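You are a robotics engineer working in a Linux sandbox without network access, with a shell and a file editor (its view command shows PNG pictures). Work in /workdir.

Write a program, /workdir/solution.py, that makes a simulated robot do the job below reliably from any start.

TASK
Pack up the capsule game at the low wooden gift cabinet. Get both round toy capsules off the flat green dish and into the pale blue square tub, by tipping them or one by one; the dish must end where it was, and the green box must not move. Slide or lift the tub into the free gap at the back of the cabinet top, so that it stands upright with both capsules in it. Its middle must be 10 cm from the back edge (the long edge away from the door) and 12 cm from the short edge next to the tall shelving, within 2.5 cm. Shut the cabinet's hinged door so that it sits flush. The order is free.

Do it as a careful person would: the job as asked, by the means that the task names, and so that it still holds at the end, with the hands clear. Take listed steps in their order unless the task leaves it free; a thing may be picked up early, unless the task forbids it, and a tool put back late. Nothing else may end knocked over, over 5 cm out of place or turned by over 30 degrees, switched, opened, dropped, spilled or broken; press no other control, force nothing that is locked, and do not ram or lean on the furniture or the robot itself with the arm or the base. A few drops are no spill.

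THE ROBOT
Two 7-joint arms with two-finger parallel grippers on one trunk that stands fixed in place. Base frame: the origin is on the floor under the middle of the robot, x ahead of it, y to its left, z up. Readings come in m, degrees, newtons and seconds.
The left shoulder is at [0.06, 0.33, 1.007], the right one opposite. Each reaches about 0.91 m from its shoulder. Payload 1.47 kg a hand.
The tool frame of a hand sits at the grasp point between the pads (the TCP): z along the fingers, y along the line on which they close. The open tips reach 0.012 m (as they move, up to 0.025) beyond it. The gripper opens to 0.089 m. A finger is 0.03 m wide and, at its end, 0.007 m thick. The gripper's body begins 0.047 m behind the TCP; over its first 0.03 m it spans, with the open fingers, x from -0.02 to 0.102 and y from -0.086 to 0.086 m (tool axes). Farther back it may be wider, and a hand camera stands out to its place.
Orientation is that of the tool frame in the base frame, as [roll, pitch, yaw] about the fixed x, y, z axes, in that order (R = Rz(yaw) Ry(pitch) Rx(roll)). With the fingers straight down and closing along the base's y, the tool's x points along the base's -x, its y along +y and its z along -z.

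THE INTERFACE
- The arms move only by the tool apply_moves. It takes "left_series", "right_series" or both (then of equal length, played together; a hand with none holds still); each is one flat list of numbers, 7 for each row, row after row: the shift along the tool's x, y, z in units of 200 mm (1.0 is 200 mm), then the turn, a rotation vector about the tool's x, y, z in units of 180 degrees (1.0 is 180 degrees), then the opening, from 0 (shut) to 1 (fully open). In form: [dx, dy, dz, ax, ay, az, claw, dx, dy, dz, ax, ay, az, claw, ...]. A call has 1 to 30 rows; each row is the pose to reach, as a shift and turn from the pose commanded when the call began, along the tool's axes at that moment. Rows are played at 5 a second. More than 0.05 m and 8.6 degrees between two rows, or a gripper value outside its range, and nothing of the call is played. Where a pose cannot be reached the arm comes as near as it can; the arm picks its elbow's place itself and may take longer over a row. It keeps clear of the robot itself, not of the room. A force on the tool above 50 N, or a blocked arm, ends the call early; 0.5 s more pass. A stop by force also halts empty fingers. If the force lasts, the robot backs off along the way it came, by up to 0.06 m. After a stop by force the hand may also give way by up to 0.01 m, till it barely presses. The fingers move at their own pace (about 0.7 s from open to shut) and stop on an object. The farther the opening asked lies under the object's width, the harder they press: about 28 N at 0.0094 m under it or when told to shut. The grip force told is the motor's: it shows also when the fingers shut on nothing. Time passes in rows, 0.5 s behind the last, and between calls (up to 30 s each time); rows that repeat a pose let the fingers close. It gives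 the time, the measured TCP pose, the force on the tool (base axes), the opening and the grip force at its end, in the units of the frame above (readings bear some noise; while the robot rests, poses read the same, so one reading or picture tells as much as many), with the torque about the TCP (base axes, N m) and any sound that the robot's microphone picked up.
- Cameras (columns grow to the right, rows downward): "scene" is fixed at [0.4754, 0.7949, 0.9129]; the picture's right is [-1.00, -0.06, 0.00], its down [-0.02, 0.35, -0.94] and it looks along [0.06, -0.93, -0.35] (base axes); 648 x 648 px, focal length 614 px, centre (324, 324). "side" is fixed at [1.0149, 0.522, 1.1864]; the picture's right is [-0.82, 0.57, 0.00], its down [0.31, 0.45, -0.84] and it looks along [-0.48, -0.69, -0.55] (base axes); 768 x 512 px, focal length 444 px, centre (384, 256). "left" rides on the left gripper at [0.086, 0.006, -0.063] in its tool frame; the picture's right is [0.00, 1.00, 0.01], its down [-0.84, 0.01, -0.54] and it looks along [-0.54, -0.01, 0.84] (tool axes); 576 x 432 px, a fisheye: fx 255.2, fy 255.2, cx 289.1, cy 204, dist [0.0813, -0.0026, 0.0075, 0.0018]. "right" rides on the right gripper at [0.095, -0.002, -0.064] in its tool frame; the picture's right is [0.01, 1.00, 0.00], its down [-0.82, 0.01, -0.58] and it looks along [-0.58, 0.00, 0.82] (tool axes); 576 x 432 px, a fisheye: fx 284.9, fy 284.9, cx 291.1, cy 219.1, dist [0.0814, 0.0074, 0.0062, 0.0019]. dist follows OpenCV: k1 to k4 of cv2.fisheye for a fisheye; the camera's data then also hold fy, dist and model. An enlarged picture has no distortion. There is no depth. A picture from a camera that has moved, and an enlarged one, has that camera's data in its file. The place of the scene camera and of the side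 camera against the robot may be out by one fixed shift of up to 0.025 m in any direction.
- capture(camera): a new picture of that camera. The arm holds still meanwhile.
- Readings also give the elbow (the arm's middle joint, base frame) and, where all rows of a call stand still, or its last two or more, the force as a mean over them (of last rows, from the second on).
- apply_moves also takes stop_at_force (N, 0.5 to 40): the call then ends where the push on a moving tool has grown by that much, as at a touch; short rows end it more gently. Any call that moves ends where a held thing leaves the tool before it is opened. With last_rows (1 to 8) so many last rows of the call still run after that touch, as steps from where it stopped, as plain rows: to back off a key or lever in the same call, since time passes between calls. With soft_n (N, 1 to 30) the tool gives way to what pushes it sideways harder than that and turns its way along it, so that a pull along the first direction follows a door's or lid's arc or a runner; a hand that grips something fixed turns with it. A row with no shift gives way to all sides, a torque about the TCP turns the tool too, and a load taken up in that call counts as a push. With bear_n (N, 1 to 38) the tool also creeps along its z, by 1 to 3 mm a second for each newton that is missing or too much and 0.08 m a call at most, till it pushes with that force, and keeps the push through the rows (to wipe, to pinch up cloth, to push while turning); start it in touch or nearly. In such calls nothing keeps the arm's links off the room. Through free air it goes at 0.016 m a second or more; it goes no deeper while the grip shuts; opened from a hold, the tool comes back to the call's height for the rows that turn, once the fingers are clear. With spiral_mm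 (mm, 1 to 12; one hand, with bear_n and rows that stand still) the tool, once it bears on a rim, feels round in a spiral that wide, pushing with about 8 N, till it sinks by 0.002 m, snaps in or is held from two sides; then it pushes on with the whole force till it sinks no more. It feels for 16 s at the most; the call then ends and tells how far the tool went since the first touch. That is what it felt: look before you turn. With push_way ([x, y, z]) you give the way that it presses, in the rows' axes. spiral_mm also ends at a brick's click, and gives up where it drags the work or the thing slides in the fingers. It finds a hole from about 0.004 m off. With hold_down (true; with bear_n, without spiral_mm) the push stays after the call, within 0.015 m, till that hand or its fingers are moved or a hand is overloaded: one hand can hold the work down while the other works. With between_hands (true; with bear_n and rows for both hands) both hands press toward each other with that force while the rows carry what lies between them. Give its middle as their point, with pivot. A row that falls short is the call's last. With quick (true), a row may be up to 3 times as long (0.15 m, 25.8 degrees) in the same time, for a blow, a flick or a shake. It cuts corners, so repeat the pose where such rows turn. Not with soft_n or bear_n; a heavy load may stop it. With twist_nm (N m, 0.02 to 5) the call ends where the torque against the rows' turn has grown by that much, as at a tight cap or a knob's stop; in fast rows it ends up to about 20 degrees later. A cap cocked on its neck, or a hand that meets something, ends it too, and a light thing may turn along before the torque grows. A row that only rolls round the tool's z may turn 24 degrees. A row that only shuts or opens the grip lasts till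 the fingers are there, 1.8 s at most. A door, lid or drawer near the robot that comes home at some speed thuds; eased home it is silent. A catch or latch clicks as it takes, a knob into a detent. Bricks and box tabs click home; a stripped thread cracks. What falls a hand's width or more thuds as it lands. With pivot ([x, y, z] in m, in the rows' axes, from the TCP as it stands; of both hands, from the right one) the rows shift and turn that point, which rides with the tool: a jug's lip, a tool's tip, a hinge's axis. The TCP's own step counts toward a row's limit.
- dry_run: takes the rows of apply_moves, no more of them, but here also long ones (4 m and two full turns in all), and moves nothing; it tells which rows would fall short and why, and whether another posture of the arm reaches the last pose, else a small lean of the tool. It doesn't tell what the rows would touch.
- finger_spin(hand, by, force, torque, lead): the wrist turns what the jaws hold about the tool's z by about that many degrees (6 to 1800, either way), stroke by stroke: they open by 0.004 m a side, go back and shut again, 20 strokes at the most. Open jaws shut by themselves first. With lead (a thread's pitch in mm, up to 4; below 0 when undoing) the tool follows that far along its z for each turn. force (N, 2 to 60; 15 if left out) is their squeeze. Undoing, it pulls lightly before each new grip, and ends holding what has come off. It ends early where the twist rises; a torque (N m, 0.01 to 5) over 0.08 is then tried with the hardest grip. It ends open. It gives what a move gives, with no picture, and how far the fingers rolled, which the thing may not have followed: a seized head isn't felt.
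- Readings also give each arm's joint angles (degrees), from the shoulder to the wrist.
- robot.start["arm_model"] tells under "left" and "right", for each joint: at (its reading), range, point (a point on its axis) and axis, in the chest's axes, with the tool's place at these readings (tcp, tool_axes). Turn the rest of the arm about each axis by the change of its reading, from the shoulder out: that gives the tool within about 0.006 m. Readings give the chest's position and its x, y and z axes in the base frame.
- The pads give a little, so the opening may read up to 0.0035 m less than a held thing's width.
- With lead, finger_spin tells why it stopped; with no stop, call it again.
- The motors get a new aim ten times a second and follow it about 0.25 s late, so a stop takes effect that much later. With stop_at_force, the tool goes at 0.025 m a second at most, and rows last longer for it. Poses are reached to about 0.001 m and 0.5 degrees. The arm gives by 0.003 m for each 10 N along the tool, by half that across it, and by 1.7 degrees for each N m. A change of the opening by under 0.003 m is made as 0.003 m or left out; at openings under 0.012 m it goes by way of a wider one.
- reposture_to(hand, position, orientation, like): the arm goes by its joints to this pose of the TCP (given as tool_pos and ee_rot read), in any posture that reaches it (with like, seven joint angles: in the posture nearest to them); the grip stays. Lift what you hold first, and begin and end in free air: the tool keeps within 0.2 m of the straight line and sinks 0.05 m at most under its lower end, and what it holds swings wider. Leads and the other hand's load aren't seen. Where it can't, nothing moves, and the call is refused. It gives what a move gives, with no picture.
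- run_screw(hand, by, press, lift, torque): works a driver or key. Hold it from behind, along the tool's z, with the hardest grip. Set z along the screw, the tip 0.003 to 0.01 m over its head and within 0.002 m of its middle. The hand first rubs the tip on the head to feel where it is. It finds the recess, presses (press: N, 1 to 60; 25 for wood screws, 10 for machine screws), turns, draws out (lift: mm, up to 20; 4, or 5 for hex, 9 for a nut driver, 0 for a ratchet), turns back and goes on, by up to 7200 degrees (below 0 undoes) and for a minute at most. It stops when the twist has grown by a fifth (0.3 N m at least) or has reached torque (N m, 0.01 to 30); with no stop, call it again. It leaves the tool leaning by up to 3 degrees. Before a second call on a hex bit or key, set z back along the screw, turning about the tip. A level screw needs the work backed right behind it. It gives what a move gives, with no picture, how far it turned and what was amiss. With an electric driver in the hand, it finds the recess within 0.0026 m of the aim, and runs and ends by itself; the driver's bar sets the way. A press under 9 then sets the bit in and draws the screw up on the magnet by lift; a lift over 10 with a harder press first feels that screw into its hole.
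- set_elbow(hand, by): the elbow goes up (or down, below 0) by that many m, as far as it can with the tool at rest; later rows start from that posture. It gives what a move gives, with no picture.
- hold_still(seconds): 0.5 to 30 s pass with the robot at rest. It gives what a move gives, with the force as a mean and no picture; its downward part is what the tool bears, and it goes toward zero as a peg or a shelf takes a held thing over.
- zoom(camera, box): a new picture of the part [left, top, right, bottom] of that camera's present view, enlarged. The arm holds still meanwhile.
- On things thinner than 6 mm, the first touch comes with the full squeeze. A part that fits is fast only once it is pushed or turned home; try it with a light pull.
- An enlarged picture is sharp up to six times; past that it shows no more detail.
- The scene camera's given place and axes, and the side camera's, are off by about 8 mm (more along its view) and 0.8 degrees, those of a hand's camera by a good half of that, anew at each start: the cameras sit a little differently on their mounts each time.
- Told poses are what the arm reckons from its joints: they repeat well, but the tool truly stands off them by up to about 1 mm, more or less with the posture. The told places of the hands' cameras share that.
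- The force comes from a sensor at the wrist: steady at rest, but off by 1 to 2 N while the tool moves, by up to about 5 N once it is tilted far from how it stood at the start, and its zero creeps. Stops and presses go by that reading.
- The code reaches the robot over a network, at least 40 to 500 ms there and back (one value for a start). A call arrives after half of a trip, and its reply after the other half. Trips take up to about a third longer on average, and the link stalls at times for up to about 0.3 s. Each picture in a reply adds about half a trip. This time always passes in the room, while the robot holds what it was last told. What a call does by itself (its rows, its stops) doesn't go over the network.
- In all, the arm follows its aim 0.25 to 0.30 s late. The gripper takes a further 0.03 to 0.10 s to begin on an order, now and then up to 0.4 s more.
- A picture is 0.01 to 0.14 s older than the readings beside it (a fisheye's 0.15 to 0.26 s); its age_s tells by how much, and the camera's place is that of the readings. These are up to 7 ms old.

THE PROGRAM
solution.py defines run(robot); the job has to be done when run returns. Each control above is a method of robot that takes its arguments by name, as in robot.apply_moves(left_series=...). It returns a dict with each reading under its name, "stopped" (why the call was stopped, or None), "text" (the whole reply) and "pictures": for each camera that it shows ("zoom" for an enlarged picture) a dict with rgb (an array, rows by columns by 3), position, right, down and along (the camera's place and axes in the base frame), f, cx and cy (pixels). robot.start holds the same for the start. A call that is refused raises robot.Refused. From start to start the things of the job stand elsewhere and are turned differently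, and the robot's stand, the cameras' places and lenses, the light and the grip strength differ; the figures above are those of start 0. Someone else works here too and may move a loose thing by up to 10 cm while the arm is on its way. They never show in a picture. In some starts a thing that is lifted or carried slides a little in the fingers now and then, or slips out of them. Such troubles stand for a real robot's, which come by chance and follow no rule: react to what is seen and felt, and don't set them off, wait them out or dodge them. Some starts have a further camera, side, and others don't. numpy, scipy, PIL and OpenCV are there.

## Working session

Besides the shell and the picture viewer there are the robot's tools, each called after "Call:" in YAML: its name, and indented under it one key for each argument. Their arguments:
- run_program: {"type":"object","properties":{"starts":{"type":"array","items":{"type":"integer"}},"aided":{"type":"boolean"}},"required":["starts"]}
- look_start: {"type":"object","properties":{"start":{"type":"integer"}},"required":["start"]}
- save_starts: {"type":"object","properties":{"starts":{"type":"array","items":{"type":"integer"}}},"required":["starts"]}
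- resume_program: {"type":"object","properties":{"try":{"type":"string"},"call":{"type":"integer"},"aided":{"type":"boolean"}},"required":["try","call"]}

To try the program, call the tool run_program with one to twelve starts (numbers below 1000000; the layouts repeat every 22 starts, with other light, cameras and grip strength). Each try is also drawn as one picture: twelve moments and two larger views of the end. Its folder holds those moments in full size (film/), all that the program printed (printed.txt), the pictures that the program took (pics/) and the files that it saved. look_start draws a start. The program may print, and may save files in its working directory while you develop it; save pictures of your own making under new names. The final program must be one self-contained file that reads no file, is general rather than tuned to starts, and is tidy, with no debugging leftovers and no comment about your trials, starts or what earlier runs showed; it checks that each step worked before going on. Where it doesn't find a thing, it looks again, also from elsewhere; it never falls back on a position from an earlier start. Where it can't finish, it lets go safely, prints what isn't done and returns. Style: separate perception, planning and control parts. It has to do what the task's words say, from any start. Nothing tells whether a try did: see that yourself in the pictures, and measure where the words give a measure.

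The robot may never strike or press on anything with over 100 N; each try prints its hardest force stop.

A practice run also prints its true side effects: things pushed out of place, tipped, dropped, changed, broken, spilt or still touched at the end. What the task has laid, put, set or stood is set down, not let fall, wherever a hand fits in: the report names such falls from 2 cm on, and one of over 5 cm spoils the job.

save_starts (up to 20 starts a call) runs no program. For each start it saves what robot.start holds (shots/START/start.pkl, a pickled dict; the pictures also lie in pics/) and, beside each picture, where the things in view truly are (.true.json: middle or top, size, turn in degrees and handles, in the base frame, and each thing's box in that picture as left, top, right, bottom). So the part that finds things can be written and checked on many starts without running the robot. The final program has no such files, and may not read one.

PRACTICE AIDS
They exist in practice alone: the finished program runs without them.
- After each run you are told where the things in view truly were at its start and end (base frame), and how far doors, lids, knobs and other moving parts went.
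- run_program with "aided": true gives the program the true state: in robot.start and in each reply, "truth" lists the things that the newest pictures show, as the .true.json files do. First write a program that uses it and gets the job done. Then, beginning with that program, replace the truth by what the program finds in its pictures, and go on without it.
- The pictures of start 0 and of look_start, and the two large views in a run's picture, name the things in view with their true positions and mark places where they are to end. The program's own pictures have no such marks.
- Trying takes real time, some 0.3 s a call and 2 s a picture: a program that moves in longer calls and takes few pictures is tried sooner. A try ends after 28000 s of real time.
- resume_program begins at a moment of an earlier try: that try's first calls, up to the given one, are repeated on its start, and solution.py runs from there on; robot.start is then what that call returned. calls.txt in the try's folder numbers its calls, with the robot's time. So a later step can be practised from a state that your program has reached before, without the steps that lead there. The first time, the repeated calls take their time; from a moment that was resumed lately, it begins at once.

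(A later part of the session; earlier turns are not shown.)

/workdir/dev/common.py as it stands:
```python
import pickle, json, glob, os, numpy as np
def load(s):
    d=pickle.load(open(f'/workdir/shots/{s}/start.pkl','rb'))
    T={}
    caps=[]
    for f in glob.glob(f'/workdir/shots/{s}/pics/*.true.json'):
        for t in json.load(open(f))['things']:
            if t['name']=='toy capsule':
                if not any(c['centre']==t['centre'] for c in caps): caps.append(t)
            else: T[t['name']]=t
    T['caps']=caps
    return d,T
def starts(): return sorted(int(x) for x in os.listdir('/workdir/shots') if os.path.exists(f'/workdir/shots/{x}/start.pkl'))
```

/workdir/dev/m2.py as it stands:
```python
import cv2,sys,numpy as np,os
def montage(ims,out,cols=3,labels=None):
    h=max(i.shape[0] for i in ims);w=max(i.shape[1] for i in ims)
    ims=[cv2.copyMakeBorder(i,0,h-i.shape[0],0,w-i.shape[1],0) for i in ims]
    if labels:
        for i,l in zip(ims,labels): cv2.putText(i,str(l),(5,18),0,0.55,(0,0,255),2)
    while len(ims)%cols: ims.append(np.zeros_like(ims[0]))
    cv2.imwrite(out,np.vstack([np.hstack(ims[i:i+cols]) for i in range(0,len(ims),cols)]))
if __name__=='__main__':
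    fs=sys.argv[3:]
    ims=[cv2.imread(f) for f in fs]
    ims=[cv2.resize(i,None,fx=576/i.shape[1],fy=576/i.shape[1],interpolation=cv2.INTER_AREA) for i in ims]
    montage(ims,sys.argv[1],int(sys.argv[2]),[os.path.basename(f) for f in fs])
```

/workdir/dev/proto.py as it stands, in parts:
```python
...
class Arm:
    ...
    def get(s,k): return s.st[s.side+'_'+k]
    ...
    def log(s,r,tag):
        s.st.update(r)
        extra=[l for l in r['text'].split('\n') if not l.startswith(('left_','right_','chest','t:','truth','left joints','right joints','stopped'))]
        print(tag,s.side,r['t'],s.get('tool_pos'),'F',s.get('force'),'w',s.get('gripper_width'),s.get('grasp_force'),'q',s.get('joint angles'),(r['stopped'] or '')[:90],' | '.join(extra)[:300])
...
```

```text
 right 91.1 [0.4506, -0.4017, 0.9509] F [0.0, -0.2, -0.1] w 0.0888 0.1 q [-41.5, -14.7, 29.2, 133.1, 8.3, 60.1, -17.3]  
 left 93.3 [0.5392, 0.238, 0.7287] F [0.0, 0.1, 0.0] w 0.0 22.5 q [4.6, 28.0, 6.0, 123.9, -6.2, 28.6, 15.3]  
 left 94.7 [0.5378, 0.2381, 0.6145] F [-0.4, 0.3, 0.0] w 0.0 22.5 q [6.7, 46.2, 3.2, 119.0, -8.1, 15.0, 16.6]  
door left 100.5 [0.3598, -0.0591, 0.6137] F [-0.5, 0.3, -0.2] w 0.0 22.5 q [52.6, 46.6, -0.2, 118.0, 0.8, 15.1, 51.6]  
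 left 101.3 [0.3639, -0.0319, 0.6143] F [-0.3, 0.3, -0.3] w 0.0 22.9 q [50.1, 44.9, -0.1, 122.3, 0.5, 12.5, 49.5]  
 left 103.1 [0.3636, -0.032, 0.8141] F [-0.3, 0.3, -0.2] w 0.0 22.8 q [50.3, 13.8, -0.3, 127.5, 0.0, 38.6, 50.0]  
 left 106.2 [0.4504, 0.4003, 0.9504] F [-0.3, 0.4, -0.3] w 0.0 22.7 q [20.4, -14.7, -28.9, 133.3, -7.9, 59.9, -3.7]  
look right 109.0 [0.5351, -0.4109, 0.9168] F [0.0, 0.0, 0.0] w 0.0888 0.1 q [-50.5, -4.1, 44.3, 134.3, -18.0, 34.8, 54.4]  
   truth [('sule', [0.629, -0.629, 0.656], 98.0, 0), (' tub', [0.647, -0.648, 0.664], 43.0, 0), ('sule', [0.664, -0.668, 0.656], -137.0, 0), ('door', [0.533, -0.112, 0.324], 51.2, None), ('dish', [0.509, -0.572, 0.639], -137.0, 0)]
door [52.  51.2]
 right 112.1 [0.3473, -0.0147, 0.7289] F [0.1, -0.3, 0.2] w 0.0 22.9 q [-3.5, 31.1, 47.1, 134.7, -46.8, 31.5, 128.7]  
 right 114.1 [0.3458, -0.0143, 0.6152] F [0.0, -0.1, 0.1] w 0.0 22.6 q [11.9, 48.3, 27.6, 125.9, -66.1, 22.1, 142.4]  
door right 119.0 [0.4015, -0.4015, 0.613] F [0.0, 0.0, 0.0] w 0.0 22.7 q [-21.7, 39.4, 3.1, 134.6, -122.9, 8.7, 150.0]  
shut right 124.8 [0.4561, -0.4725, 0.6143] F [-0.2, 0.4, 0.1] w 0.0 23.0 q [-17.0, 44.1, -9.0, 123.0, -114.4, -0.2, 138.4] stopped in row 26 (right hand): the force on the tool changed by as much as was asked; the heard: click
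shut at -0.19778984580531878
 right 125.9 [0.4258, -0.4434, 0.614] F [0.2, -0.3, 0.2] w 0.0 23.0 q [-23.6, 40.7, 1.2, 130.1, -124.5, 8.6, 148.4]  
 right 128.5 [0.4257, -0.4448, 0.8128] F [-0.1, -0.2, 0.2] w 0.0888 0.0 q [-18.0, -4.8, 0.5, 156.3, -27.1, 16.8, 55.0]  
look right 130.7 [0.5351, -0.5296, 0.8426] F [0.0, -0.2, 0.2] w 0.0888 0.1 q [-20.3, 10.1, -5.0, 134.8, -79.2, 11.8, 97.8]  
   truth [('sule', [0.629, -0.629, 0.656], 98.0, 0), (' tub', [0.647, -0.648, 0.664], 43.0, 0), ('sule', [0.664, -0.668, 0.656], -137.0, 0), ('door', [0.619, -0.358, 0.324], -0.0, None), ('dish', [0.509, -0.572, 0.639], -137.0, 0)]

start 20: the program ran to its end; ended at 128 s after 71 calls; force stops 0; side effects: none; picture: runs/004_start20/film.png
truly, at the start (base frame, m): toy capsule middle [0.593, -0.476, 0.654], turned 135.0 degrees; ice tub middle [0.767, -0.332, 0.662], turned 135.0 degrees; toy capsule middle [0.668, -0.434, 0.654], turned -19.0 degrees; gift cabinet top top [0.788, -0.41, 0.627], turned -135.0 degrees; gift cabinet door middle [0.688, 0.163, 0.322], turned to 97.7 degrees (shut 0.0, open 105.0); takings dish middle [0.618, -0.452, 0.637], turned -135.0 degrees
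truly, at the end (base frame, m): toy capsule middle [0.685, -0.562, 0.654], turned -135.0 degrees; ice tub middle [0.705, -0.58, 0.662], turned 135.0 degrees; toy capsule middle [0.724, -0.6, 0.654], turned 70.0 degrees; gift cabinet top top [0.788, -0.41, 0.627], turned -135.0 degrees; gift cabinet door middle [0.667, -0.29, 0.322], turned to -0.0 degrees (shut 0.0, open 105.0); takings dish middle [0.618, -0.452, 0.637], turned -135.0 degrees; matcha wafers box middle [0.906, -0.209, 0.687], turned -134.0 degrees
truly, parts that move: gift cabinet door turns from 0 (shut) to 105 (open) degrees: 97.7 at the start, -0 to 97.7 on the way, -0 at the end
 0.654], 70.0, 0), ('door', [0.688, 0.163, 0.322], 97.7, None), ('dish', [0.618, -0.452, 0.637], -135.0, 0)]
 right 91.4 [0.4499, -0.3999, 0.9501] F [-0.4, -0.1, 0.2] w 0.0887 0.1 q [-34.5, -14.3, 22.9, 133.7, 6.6, 59.4, -15.6]  
 left 93.6 [0.634, 0.3457, 0.7271] F [0.0, 0.8, 0.2] w 0.0 18.5 q [-2.6, 39.8, 1.1, 102.6, -1.0, 37.5, -1.0]  
 left 95.0 [0.6317, 0.3454, 0.6121] F [-0.1, 0.3, -0.8] w 0.0 18.2 q [-2.4, 55.7, 0.8, 97.4, -1.1, 27.0, -1.0]  
door left 100.6 [0.3982, -0.0531, 0.6098] F [0.0, 0.0, -0.4] w 0.0 18.9 q [52.7, 49.4, -3.4, 112.6, 7.1, 18.5, 43.8]  
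 left 101.4 [0.3957, -0.0251, 0.6123] F [-0.6, 0.1, 0.2] w 0.0 18.9 q [50.4, 46.8, -2.9, 118.1, 7.1, 15.4, 41.5]  
 left 103.4 [0.3966, -0.0242, 0.8125] F [-0.4, 0.6, -0.1] w 0.0 19.2 q [53.2, 16.8, -6.8, 123.4, 2.6, 40.1, 44.7]  
 left 107.2 [0.4487, 0.3988, 0.9489] F [0.2, 0.0, -0.3] w 0.0 18.8 q [27.0, -16.1, -34.5, 133.7, -10.9, 60.0, -1.1]  
look right 109.4 [0.5845, -0.3481, 0.9135] F [-0.1, -0.2, -0.2] w 0.0887 0.1 q [-32.0, 7.0, 34.9, 123.6, -29.2, 40.3, 67.7]  
   truth [('sule', [0.685, -0.562, 0.654], -135.0, 0), (' tub', [0.705, -0.58, 0.662], 135.0, 0), ('sule', [0.724, -0.6, 0.654], 70.0, 0), ('door', [0.575, -0.088, 0.322], 43.3, None), ('dish', [0.618, -0.452, 0.637], -135.0, 0)]
door [46.  43.3]
 right 112.3 [0.3758, -0.0272, 0.727] F [-0.1, 0.5, 0.2] w 0.0 18.9 q [2.1, 28.8, 38.4, 133.1, -38.4, 29.3, 116.8]  
 right 113.6 [0.3739, -0.0273, 0.6121] F [0.1, -0.2, 0.2] w 0.0 18.9 q [16.0, 46.8, 20.5, 125.1, -56.1, 17.5, 130.3]  
door right 118.5 [0.4552, -0.3436, 0.6129] F [-0.4, 0.1, 0.3] w 0.0 19.0 q [3.2, 42.3, -11.8, 129.6, -93.2, -0.6, 133.2]  
shut right 124.0 [0.5079, -0.4078, 0.612] F [-1.3, 0.4, 0.2] w 0.0 19.0 q [-3.2, 45.9, -12.6, 122.8, -81.8, -0.7, 115.7] stopped in row 25 (right hand): the force on the tool changed by as much as was asked; the heard: click
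shut at -0.19961624432896236
 right 125.0 [0.4806, -0.3838, 0.6133] F [-0.1, -0.1, 0.2] w 0.0 18.8 q [-1.5, 44.0, -11.0, 124.1, -105.4, 1.2, 141.7]  
 right 126.8 [0.4799, -0.3841, 0.8129] F [-0.3, 0.3, 0.3] w 0.0887 0.0 q [-18.0, 2.2, 11.4, 147.4, -29.0, 20.4, 64.8]  
look right 128.2 [0.59, -0.466, 0.8397] F [-0.4, 0.1, 0.6] w 0.0887 0.0 q [-13.9, 15.2, -0.1, 128.2, -71.1, 18.0, 96.5]  
   truth [('sule', [0.685, -0.562, 0.654], -135.0, 0), (' tub', [0.705, -0.58, 0.662], 135.0, 0), ('sule', [0.724, -0.6, 0.654], 70.0, 0), ('door', [0.667, -0.29, 0.322], -0.0, None), ('dish', [0.618, -0.452, 0.637], -135.0, 0)]

start 22: the program ran to its end; ended at 136 s after 71 calls; force stops 0; side effects: none; picture: runs/004_start22/film.png
truly, at the start (base frame, m): toy capsule middle [0.397, -0.741, 0.65], turned -112.0 degrees; ice tub middle [0.57, -0.63, 0.657], turned -50.0 degrees; toy capsule middle [0.462, -0.708, 0.65], turned 128.0 degrees; gift cabinet top top [0.68, -0.651, 0.622], turned -142.0 degrees; gift cabinet door middle [0.627, -0.081, 0.318], turned to 93.9 degrees (shut 0.0, open 105.0)
truly, at the end (base frame, m): toy capsule middle [0.56, -0.789, 0.65], turned -23.0 degrees; ice tub middle [0.576, -0.809, 0.657], turned -52.0 degrees; toy capsule middle [0.594, -0.833, 0.65], turned -141.0 degrees; gift cabinet top top [0.68, -0.651, 0.622], turned -142.0 degrees; gift cabinet door middle [0.573, -0.518, 0.318], turned to -0.0 degrees (shut 0.0, open 105.0); takings dish middle [0.435, -0.73, 0.632], turned -142.0 degrees; matcha wafers box middle [0.747, -0.521, 0.682], turned -141.0 degrees
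truly, parts that move: gift cabinet door turns from 0 (shut) to 105 (open) degrees: 93.9 at the start, -0 to 93.9 on the way, -0 at the end
[0.627, -0.081, 0.318], 93.9, None), ('dish', [0.435, -0.73, 0.632], -142.0, 0)]
 right 92.4 [0.4498, -0.3999, 0.9492] F [-0.1, -0.4, 0.2] w 0.0884 0.1 q [-62.9, -20.7, 48.7, 133.6, 17.8, 61.0, -25.2]  
 left 95.9 [0.5845, 0.1071, 0.7225] F [0.3, -0.3, -0.6] w 0.0 22.6 q [16.2, 40.2, 7.4, 103.4, -7.7, 37.1, 28.1]  
 left 98.0 [0.5851, 0.1049, 0.6066] F [0.2, -0.2, -0.3] w 0.0 22.4 q [18.3, 56.6, 4.9, 97.1, -9.2, 26.5, 29.3]  
door left 101.4 [0.4024, -0.0595, 0.6062] F [0.2, 0.0, -0.1] w 0.0 22.5 q [45.6, 50.6, 2.6, 110.8, -6.8, 18.7, 53.7]  
 left 103.1 [0.4181, -0.0381, 0.6074] F [0.0, -0.2, 0.1] w 0.0 22.5 q [42.4, 49.9, 2.7, 112.2, -7.0, 17.9, 50.9]  
 left 105.8 [0.419, -0.0382, 0.8071] F [0.0, -0.1, -0.6] w 0.0 22.5 q [39.8, 21.4, 6.2, 117.7, -3.5, 41.2, 48.3]  
 left 109.0 [0.4512, 0.4012, 0.95] F [-0.1, -0.5, -0.5] w 0.0 22.5 q [9.9, -13.4, -19.1, 133.2, -5.1, 59.6, -6.1]  
look right 111.2 [0.4859, -0.5647, 0.9098] F [0.2, -0.2, -0.2] w 0.0884 0.1 q [-97.8, -8.7, 71.0, 136.9, -1.4, 28.1, 27.3]  
   truth [('sule', [0.56, -0.789, 0.65], -23.0, 0), (' tub', [0.576, -0.809, 0.657], -52.0, 0), ('sule', [0.594, -0.833, 0.65], -141.0, 0), ('door', [0.539, -0.181, 0.318], 68.4, None), ('dish', [0.435, -0.73, 0.632], -142.0, 0)]
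door [70.  68.4]
 right 115.9 [0.4049, -0.0191, 0.7227] F [0.0, -0.5, 0.2] w 0.0 20.2 q [-92.7, -35.8, 137.0, 126.7, 45.3, 33.9, 62.3]  
 right 118.0 [0.4025, -0.0195, 0.6074] F [0.1, -0.4, 0.3] w 0.0 20.9 q [-104.8, -52.1, 152.8, 118.6, 60.9, 24.5, 51.2]  
door right 124.6 [0.3527, -0.5427, 0.6077] F [-0.1, -0.5, 0.0] w 0.0 20.5 q [-130.6, -80.0, 124.6, 141.2, 123.0, 51.8, -48.7]  
shut right 130.4 [0.4005, -0.6188, 0.6067] F [-0.8, 0.5, 0.5] w 0.0 20.5 q [-143.5, -86.8, 119.3, 127.6, 117.7, 54.9, -47.7] stopped in row 26 (right hand): the force on the tool changed by as much as was asked; the heard: click
shut at -0.19745132861965797
 right 132.2 [0.3745, -0.5855, 0.6059] F [0.1, -0.4, -0.1] w 0.0 20.8 q [-136.8, -84.4, 122.5, 135.1, 123.7, 52.9, -49.9]  
 right 134.1 [0.3734, -0.585, 0.8063] F [0.2, -0.5, -0.1] w 0.0887 0.1 q [-122.7, -69.8, 88.9, 147.3, 88.6, 61.4, -40.3]  
look right 135.8 [0.4771, -0.683, 0.8347] F [-0.2, -0.1, -0.5] w 0.0887 0.1 q [-137.1, -76.1, 95.2, 130.2, 107.1, 49.8, -45.0]  
   truth [('sule', [0.56, -0.789, 0.65], -23.0, 0), (' tub', [0.576, -0.809, 0.657], -52.0, 0), ('sule', [0.594, -0.833, 0.65], -141.0, 0), ('door', [0.573, -0.518, 0.318], -0.0, None), ('dish', [0.435, -0.73, 0.632], -142.0, 0)]
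```

```bash
cd /workdir/runs; for s in 2 11; do echo == $s; grep -A8 -B3 "^lean" 004_start$s/printed.txt | sed -e "s/, ('door.*//" | cut -c1-260; done; for d in 004_*; do echo $d $(grep -E "^(lean|gap)" $d/printed.txt | cut -c1-11| tr '\n' ' ') $(grep -E "^slide" $d/printed.txt | sed 's/.*F \(.*\) q.*/\1/') $(grep -E "^lift" $d/printed.txt | sed 's/.* w \(.*\) q.*/\1/'); done; grep -h -o "heard.*" 004_*/printed.txt | sort | uniq -c
cd ../dev; cat >> common.py <<'E'
def data(run):
    return {t[0]:dict(pic=t[1],truth=t[2],p=t[3],R=t[4],w=t[5]) for t in pickle.load(open(f'/workdir/runs/{run}/data.pkl','rb'))}
E
python3 - <<'E'
from common import *
from m2 import montage
ims=[];lab=[]
for s in (2,11):
    D=data(f'004_start{s}')
    for k in ('tub0','pinch','both0'):
        ims.append(D[k]['pic']['rgb'][:,:,::-1]);lab.append(f'{s} {k}')
montage(ims,'a.png',3,lab)
E
```

```text
== 2
   truth [('sule', [0.603, -0.409, 0.651], 133.0, 0), (' tub', [0.793, -0.285, 0.659], -58.0, 0), ('sule', [0.654, -0.361, 0.651], 133.0, 0)
 right 22.8 [0.7404, -0.3181, 0.7533] F [-0.4, 0.6, 0.5] w 0.0499 0.1 q [0.2, 48.4, 3.6, 86.4, -24.9, 33.6, 80.7]  
   truth [('sule', [0.603, -0.409, 0.651], 133.0, 0), (' tub', [0.808, -0.296, 0.659], -59.0, 0), ('sule', [0.654, -0.361, 0.651], 133.0, 0)
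lean 16.0 -0.062401899964645756
down right 25.9 [0.7401, -0.3185, 0.6909] F [-0.5, 0.4, 0.4] w 0.04 0.0 q [0.9, 56.1, 2.0, 83.9, -25.2, 28.4, 81.9]  
grip right 27.4 [0.74, -0.3186, 0.6908] F [-0.5, 0.5, 0.3] w 0.0 20.3 q [0.9, 56.1, 2.0, 83.9, -25.2, 28.4, 81.9]  
   truth [('sule', [0.603, -0.409, 0.651], 133.0, 0), (' tub', [0.869, -0.338, 0.659], -59.0, 0), ('sule', [0.654, -0.361, 0.651], 133.0, 0)
slide right 33.6 [0.657, -0.5622, 0.693] F [-0.5, 0.6, 0.4] w 0.0 20.1 q [-31.6, 49.3, 9.7, 100.0, -27.3, 15.1, 47.0]  
grip right 34.7 [0.6571, -0.5621, 0.693] F [-0.5, 0.5, 0.3] w 0.0299 0.1 q [-31.6, 49.3, 9.7, 100.0, -27.3, 15.1, 47.0]  
 right 35.9 [0.6563, -0.5617, 0.7926] F [-0.5, 0.5, 0.7] w 0.0299 0.1 q [-35.5, 36.6, 15.3, 103.5, -22.2, 24.8, 42.3]  
look right 38.1 [0.6199, -0.4341, 0.8172] F [-1.1, 0.4, 0.0] w 0.0884 0.0 q [5.8, 22.4, -15.3, 122.7, -64.4, 17.6, 99.6]  
   truth [('sule', [0.603, -0.409, 0.651], 133.0, 0), (' tub', [0.869, -0.338, 0.659], -59.0, 0), ('sule', [0.654, -0.361, 0.651], 133.0, 0)
== 11
   truth [('sule', [0.628, -0.335, 0.656], 140.0, 0), (' tub', [0.757, -0.173, 0.664], 129.0, 0), ('sule', [0.673, -0.282, 0.656], 140.0, 0)
 right 24.9 [0.709, -0.2118, 0.7572] F [-0.1, 0.0, 0.1] w 0.05 0.0 q [15.0, 44.2, -2.4, 94.0, -27.8, 29.9, 88.5]  
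   truth [('sule', [0.628, -0.335, 0.656], 140.0, 0), (' tub', [0.828, -0.195, 0.664], 129.0, 0), ('sule', [0.673, -0.282, 0.656], 140.0, 0)
lean 20.0 -0.04715515289457626
down right 28.2 [0.7085, -0.2125, 0.6968] F [-0.2, 0.2, 0.4] w 0.04 0.0 q [15.2, 51.9, -3.4, 91.5, -30.8, 24.9, 92.3]  
grip right 29.4 [0.7086, -0.2124, 0.6968] F [0.1, 0.1, -0.1] w 0.0 22.4 q [15.4, 51.9, -3.5, 91.4, -30.6, 25.1, 92.7]  
   truth [('sule', [0.628, -0.335, 0.656], 140.0, 0), (' tub', [0.828, -0.195, 0.664], 129.0, 0), ('sule', [0.673, -0.282, 0.656], 140.0, 0)
slide right 36.0 [0.7077, -0.4761, 0.6962] F [0.1, -0.1, 0.3] w 0.0 23.0 q [-20.4, 51.5, 7.0, 96.1, -30.8, 13.2, 52.8]  
grip right 37.1 [0.7077, -0.4764, 0.6963] F [0.2, 0.1, -0.1] w 0.03 0.1 q [-20.4, 51.5, 7.0, 96.1, -30.8, 13.2, 52.8]  
 right 38.5 [0.7073, -0.4767, 0.7962] F [0.1, 0.0, 0.1] w 0.03 0.1 q [-24.4, 38.8, 12.8, 100.0, -26.0, 22.6, 47.6]  
look right 40.7 [0.6538, -0.3523, 0.8218] F [-0.1, 0.2, -0.1] w 0.0888 0.1 q [12.3, 25.2, -12.8, 117.5, -58.9, 20.2, 95.1]  
   truth [('sule', [0.628, -0.335, 0.656], 140.0, 0), (' tub', [0.828, -0.195, 0.664], 129.0, 0), ('sule', [0.673, -0.282, 0.656], 140.0, 0)
004_start0 lean 0.0 -0 gap 0.00017 gap -9.9999 [-0.1, 0.4, 0.1] w 0.0029 25.1 0.048 16.6 0.046 16.5
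004_start1 lean 29.999 gap -8.9309 gap -0.0015 [0.1, -0.2, 0.0] w 0.0029 18.2 0.048 21.1 0.044 19.5
004_start11 lean 20.0 - gap 0.00515 gap 0.00622 [0.1, -0.1, 0.3] w 0.0 23.0 0.0481 27.4 0.0481 26.7
004_start15 lean 31.0 - gap -0.0018 gap 0.00039 [-0.1, 0.5, 0.6] w 0.0027 16.6 0.0436 17.9 0.0452 19.1
004_start19 lean 0.0 -0 gap -0.0010 gap -0.0016 [0.2, 0.0, 0.1] w 0.0028 24.6 0.048 27.2 0.0472 27.2
004_start2 lean 16.0 - gap 0.05645 gap 0.02925 [-0.5, 0.6, 0.4] w 0.0 20.1 0.0475 23.9 0.0475 24.5
004_start20 lean 14.999 gap -0.0009 gap -0.0006 [-0.4, -0.1, 0.1] w 0.0029 24.7 0.0452 16.3 0.0481 27.5
004_start22 lean 0.0 -0 gap 0.00087 gap 0.00029 [-0.1, 0.3, 4.0] w 0.0027 24.6 0.0479 27.8 0.0461 16.5
004_start3 lean 6.0000 gap 0.00067 gap -0.0015 [0.4, -0.5, -0.1] w 0.0029 24.8 0.0476 18.8 0.0476 17.0
004_start5 lean 14.999 gap 0.00048 gap 0.02902 [0.2, 0.0, -0.2] w 0.0029 24.6 0.0468 16.8 0.048 19.9
004_start8 lean 1.0 -0 gap -0.0005 gap -0.0012 [0.2, 0.0, -0.2] w 0.0029 24.9 0.048 24.7 0.0444 18.4
004_start9 lean 41.0 - gap 0.00101 gap 0.00013 [-2.5, -1.7, 0.0] w 0.0032 24.6 0.0471 19.5 0.0481 22.1
     12 heard: click
```

View /workdir/dev/a.png

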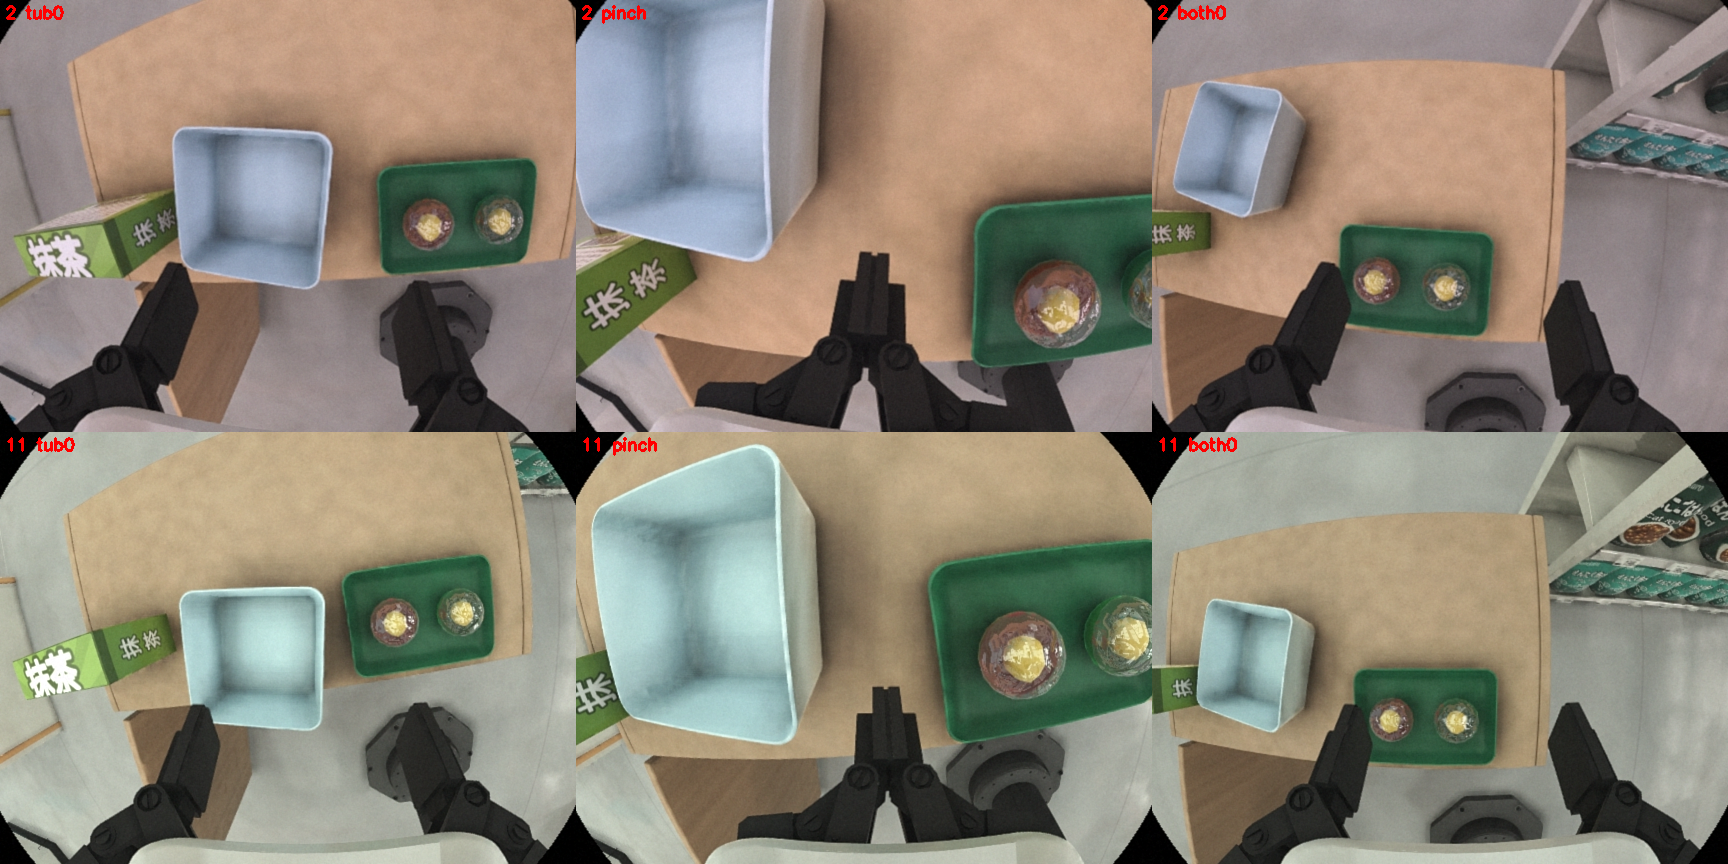

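```bash
cd /workdir/dev; cat > col.py <<'E'
from common import *
from m2 import montage
import cv2
def proj(p,X):
    d=X-p['position']; x,y,z=d@p['right'],d@p['down'],d@p['along']
    r=np.hypot(x,y); t=np.arctan2(r,z); k=p['dist']; td=t*(1+k[0]*t**2+k[1]*t**4+k[2]*t**6+k[3]*t**8)
    return np.stack([p['cx']+p['f']*td*x/r,p['cy']+p['fy']*td*y/r],-1)
ims=[];lab=[]
for s in (0,1,2,3,5,8,9,11,15,19,20,22):
    D=data(f'004_start{s}')
    T={t['name']:t for k in ('v3','v2','v1') for t in D[k]['truth']}
    for k in ('v1','tub0'):
        p=D[k]['pic']; L=np.log(cv2.GaussianBlur(p['rgb'].astype(np.float32),(0,0),0.8)+4)
        ch=np.stack([L[...,0]-L[...,1],L[...,2]-L[...,1],L[...,1]],-1)
        def reg(t,z,xr,yr):
            c=np.array(t.get('centre',t.get('top'))); a=np.radians(t['yaw'])
            g=np.array([(x,y) for x in np.linspace(*xr,15) for y in np.linspace(*yr,15)])
            X=np.c_[c[0]+g[:,0]*np.cos(a)-g[:,1]*np.sin(a),c[1]+g[:,0]*np.sin(a)+g[:,1]*np.cos(a),np.full(len(g),c[2]+z)]
            u=proj(p,X).round().astype(int); u=u[(u[:,0]>=0)&(u[:,0]<576)&(u[:,1]>=0)&(u[:,1]<432)]
            v=ch[u[:,1],u[:,0]]; return v
        f=lambda v:'%5.2f %5.2f %4.1f (%.2f %.2f)'%(*np.median(v,0),*v.std(0)[:2])
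        print('%2d %4s'%(s,k),'all',f(ch.reshape(-1,3))[:16],'body',f(ch[426:,200:380].reshape(-1,3))[:16],'tub',f(reg(T['ice tub'],0.035,(-.05,.05),(-.05,.05))),'dish',f(reg(T['takings dish'],0.01,(-.06,.06),(-.05,-.04)))[:16],'wood',f(reg(T['gift cabinet top'],0,(-.1,.2),(.07,.14))))
    ims.append(D['v1']['pic']['rgb'][:,:,::-1]);lab.append(s)
montage(ims[:9],'a.png',3,lab)
E
python3 col.py
```

```text
 0   v1 all -0.09  0.03  5.1 body -0.06  0.02  5.2 tub -0.25  0.11  5.0 (0.10 0.07) dish -0.73 -0.27  4.2 wood  0.09 -0.16  4.9 (0.01 0.01)
 0 tub0 all -0.07  0.00  4.9 body -0.05  0.00  5.0 tub -0.27  0.13  5.0 (0.03 0.02) dish -0.74 -0.26  4.2 wood   nan   nan  nan (nan nan)
 1   v1 all  0.07 -0.05  5.0 body  0.06 -0.04  4.9 tub -0.11  0.01  5.2 (0.02 0.01) dish -0.68 -0.37  4.6 wood  0.21 -0.25  5.1 (0.01 0.01)
 1 tub0 all  0.07 -0.08  5.0 body  0.07 -0.05  4.6 tub -0.12  0.02  5.1 (0.03 0.01) dish -0.56 -0.33  4.3 wood  0.22 -0.25  5.0 (0.01 0.01)
 2   v1 all  0.08  0.01  5.0 body  0.08  0.02  5.0 tub -0.08  0.12  5.1 (0.02 0.01) dish -0.44 -0.28  4.5 wood  0.20 -0.18  5.2 (0.01 0.01)
 2 tub0 all  0.08 -0.03  5.0 body  0.08  0.00  5.0 tub -0.09  0.13  5.0 (0.02 0.01) dish -0.63 -0.30  4.4 wood  0.21 -0.18  5.1 (0.01 0.01)
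 3   v1 all  0.02 -0.09  4.9 body  0.02 -0.07  4.8 tub -0.15 -0.00  5.0 (0.02 0.01) dish -0.71 -0.35  4.4 wood  0.16 -0.27  5.0 (0.01 0.01)
 3 tub0 all  0.03 -0.11  4.9 body  0.02 -0.09  4.3 tub -0.16  0.01  5.0 (0.02 0.01) dish -0.71 -0.34  4.3 wood  0.16 -0.27  4.9 (0.01 0.01)
 5   v1 all  0.03  0.00  5.1 body  0.03  0.02  5.1 tub -0.13  0.07  5.1 (0.02 0.01) dish -0.61 -0.31  4.4 wood  0.17 -0.19  5.1 (0.01 0.00)
 5 tub0 all  0.04 -0.04  5.1 body  0.03  0.01  5.1 tub -0.15  0.08  5.2 (0.03 0.01) dish -0.22 -0.16  4.0 wood  0.17 -0.19  5.1 (0.01 0.01)
 8   v1 all  0.16  0.04  4.8 body  0.16  0.07  4.6 tub -0.04  0.11  4.9 (0.02 0.01) dish -0.59 -0.28  4.3 wood  0.29 -0.22  5.0 (0.00 0.01)
 8 tub0 all  0.17 -0.02  4.9 body  0.18 -0.05  5.0 tub -0.05  0.12  5.0 (0.03 0.02) dish -0.59 -0.28  4.3 wood  0.29 -0.23  5.1 (0.01 0.01)
 9   v1 all -0.07  0.00  5.0 body -0.08  0.01  4.9 tub -0.24  0.06  5.0 (0.03 0.01) dish -0.72 -0.29  4.5 wood  0.06 -0.17  5.0 (0.01 0.01)
 9 tub0 all -0.07 -0.02  5.0 body -0.07  0.00  4.8 tub -0.25  0.07  4.9 (0.03 0.01) dish -0.10 -0.03  3.8 wood  0.07 -0.18  5.0 (0.01 0.01)
11   v1 all -0.02 -0.07  5.3 body -0.02 -0.05  5.6 tub -0.18 -0.01  5.4 (0.03 0.01) dish -0.69 -0.37  4.7 wood  0.10 -0.22  5.3 (0.01 0.00)
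11 tub0 all -0.02 -0.08  5.2 body -0.02 -0.08  5.3 tub -0.19 -0.01  5.2 (0.02 0.01) dish -0.71 -0.36  4.5 wood  0.12 -0.22  5.2 (0.01 0.01)
15   v1 all  0.04  0.02  5.0 body  0.04  0.03  5.0 tub -0.13  0.08  5.2 (0.02 0.01) dish -0.63 -0.21  4.6 wood  0.16 -0.17  5.2 (0.00 0.01)
15 tub0 all  0.04  0.00  5.2 body  0.04  0.02  4.7 tub -0.14  0.08  5.2 (0.03 0.02) dish -0.52 -0.18  4.6 wood  0.16 -0.16  5.3 (0.01 0.01)
19   v1 all -0.04 -0.02  5.1 body -0.03 -0.02  5.5 tub -0.19  0.06  5.3 (0.04 0.02) dish -0.14 -0.10  4.1 wood  0.10 -0.20  5.3 (0.00 0.00)
19 tub0 all -0.03 -0.06  5.0 body -0.01 -0.05  5.2 tub -0.21  0.07  5.2 (0.02 0.01) dish -0.36 -0.24  4.7 wood   nan   nan  nan (nan nan)
20   v1 all -0.14  0.10  5.2 body -0.11  0.07  5.4 tub -0.30  0.15  5.2 (0.03 0.03) dish -0.27 -0.13  4.6 wood  0.02 -0.05  5.2 (0.01 0.00)
20 tub0 all -0.12  0.06  5.2 body -0.12  0.08  5.4 tub -0.30  0.16  5.2 (0.04 0.03) dish -0.29 -0.11  4.6 wood  0.03 -0.05  5.2 (0.01 0.01)
22   v1 all -0.01 -0.00  5.1 body -0.01 -0.00  5.3 tub -0.16  0.07  5.0 (0.02 0.01) dish -0.34 -0.26  4.3 wood  0.13 -0.21  5.0 (0.02 0.02)
22 tub0 all  0.00 -0.03  4.9 body  0.02 -0.03  5.0 tub -0.17  0.08  4.9 (0.02 0.01) dish -0.56 -0.29  4.2 wood  0.12 -0.21  5.0 (0.00 0.00)
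numpy/_core/fromnumeric.py:3860: RuntimeWarning: Mean of empty slice.
  return _methods._mean(a, axis=axis, dtype=dtype,
numpy/_core/_methods.py:136: RuntimeWarning: invalid value encountered in divide
  ret = um.true_divide(
numpy/_core/_methods.py:222: RuntimeWarning: Degrees of freedom <= 0 for slice
  ret = _var(a, axis=axis, dtype=dtype, out=out, ddof=ddof,
numpy/_core/_methods.py:180: RuntimeWarning: invalid value encountered in divide
  arrmean = um.true_divide(arrmean, div, out=arrmean,
numpy/_core/_methods.py:211: RuntimeWarning: invalid value encountered in divide
  ret = um.true_divide(
```

View /workdir/dev/a.png

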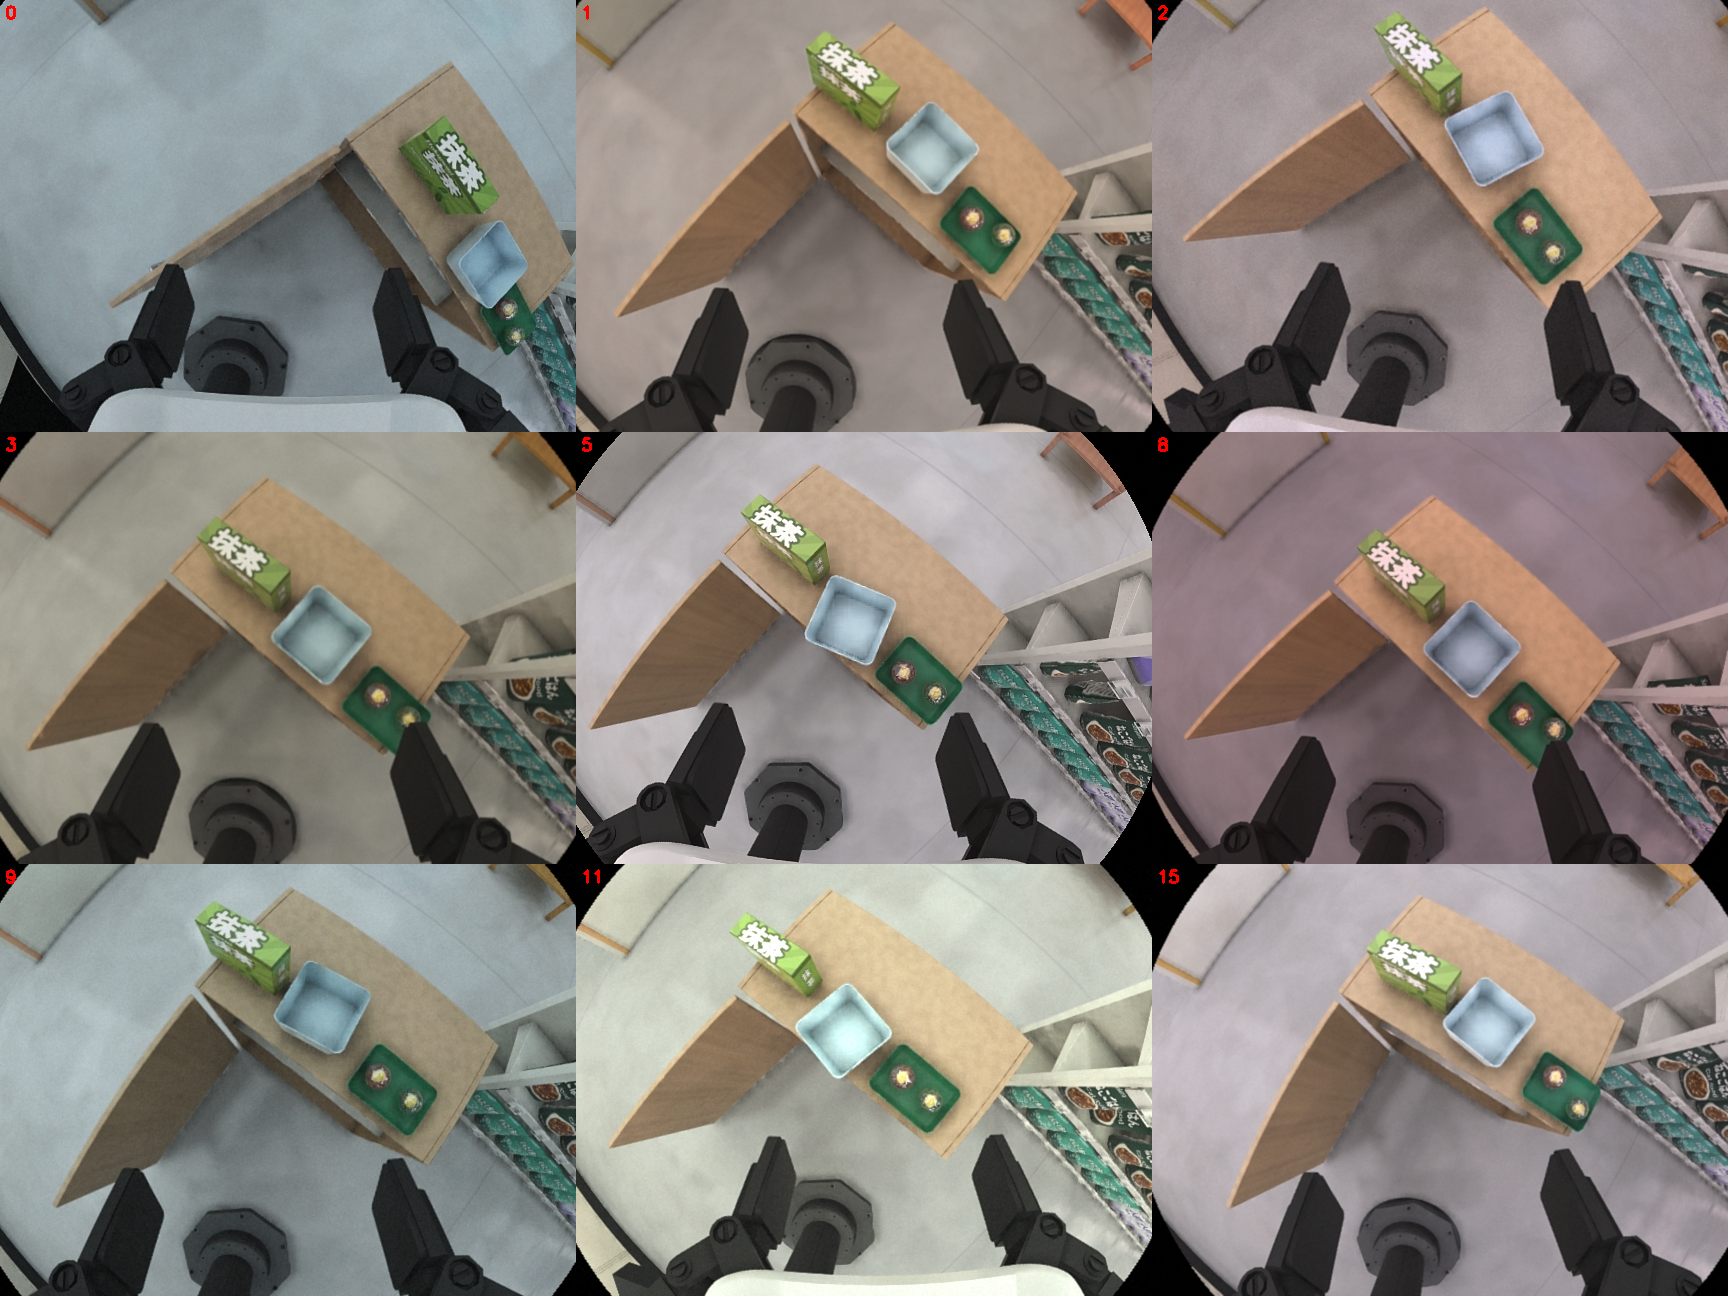

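```bash
cd /workdir/dev; cat > cls.py <<'E'
from common import *
from m2 import montage
import cv2
def chroma(rgb):
    L=np.log(cv2.GaussianBlur(rgb.astype(np.float32),(0,0),1.0)+8)
    return (L[...,0]-L[...,1])+1j*(L[...,2]-L[...,1]),L[...,1]
ims=[];lab=[]
for s,k in ((0,'both0'),(5,'both2'),(11,'v4'),(20,'both1'),(22,'both2'),(8,'hover0')):
    D=data(f'004_start{s}')
    c,l=chroma(D['v1']['pic']['rgb']); m=l>4.3; g=np.median(c.real[m])+1j*np.median(c.imag[m])
    rgb=D[k]['pic']['rgb']; c,l=chroma(rgb); c=c-g
    hsv=np.stack([(-np.degrees(np.angle(c))%360)/2,np.clip(abs(c)/0.18,0,1)**2*255,np.where(l>4.1,255,150)],-1).astype(np.uint8)
    ims+=[rgb[:340,40:540,::-1],cv2.cvtColor(hsv,cv2.COLOR_HSV2BGR)[:340,40:540]];lab+=[s,k]
montage(ims,'a.png',4,lab)
E
python3 cls.py
```

```text
(no output)
```

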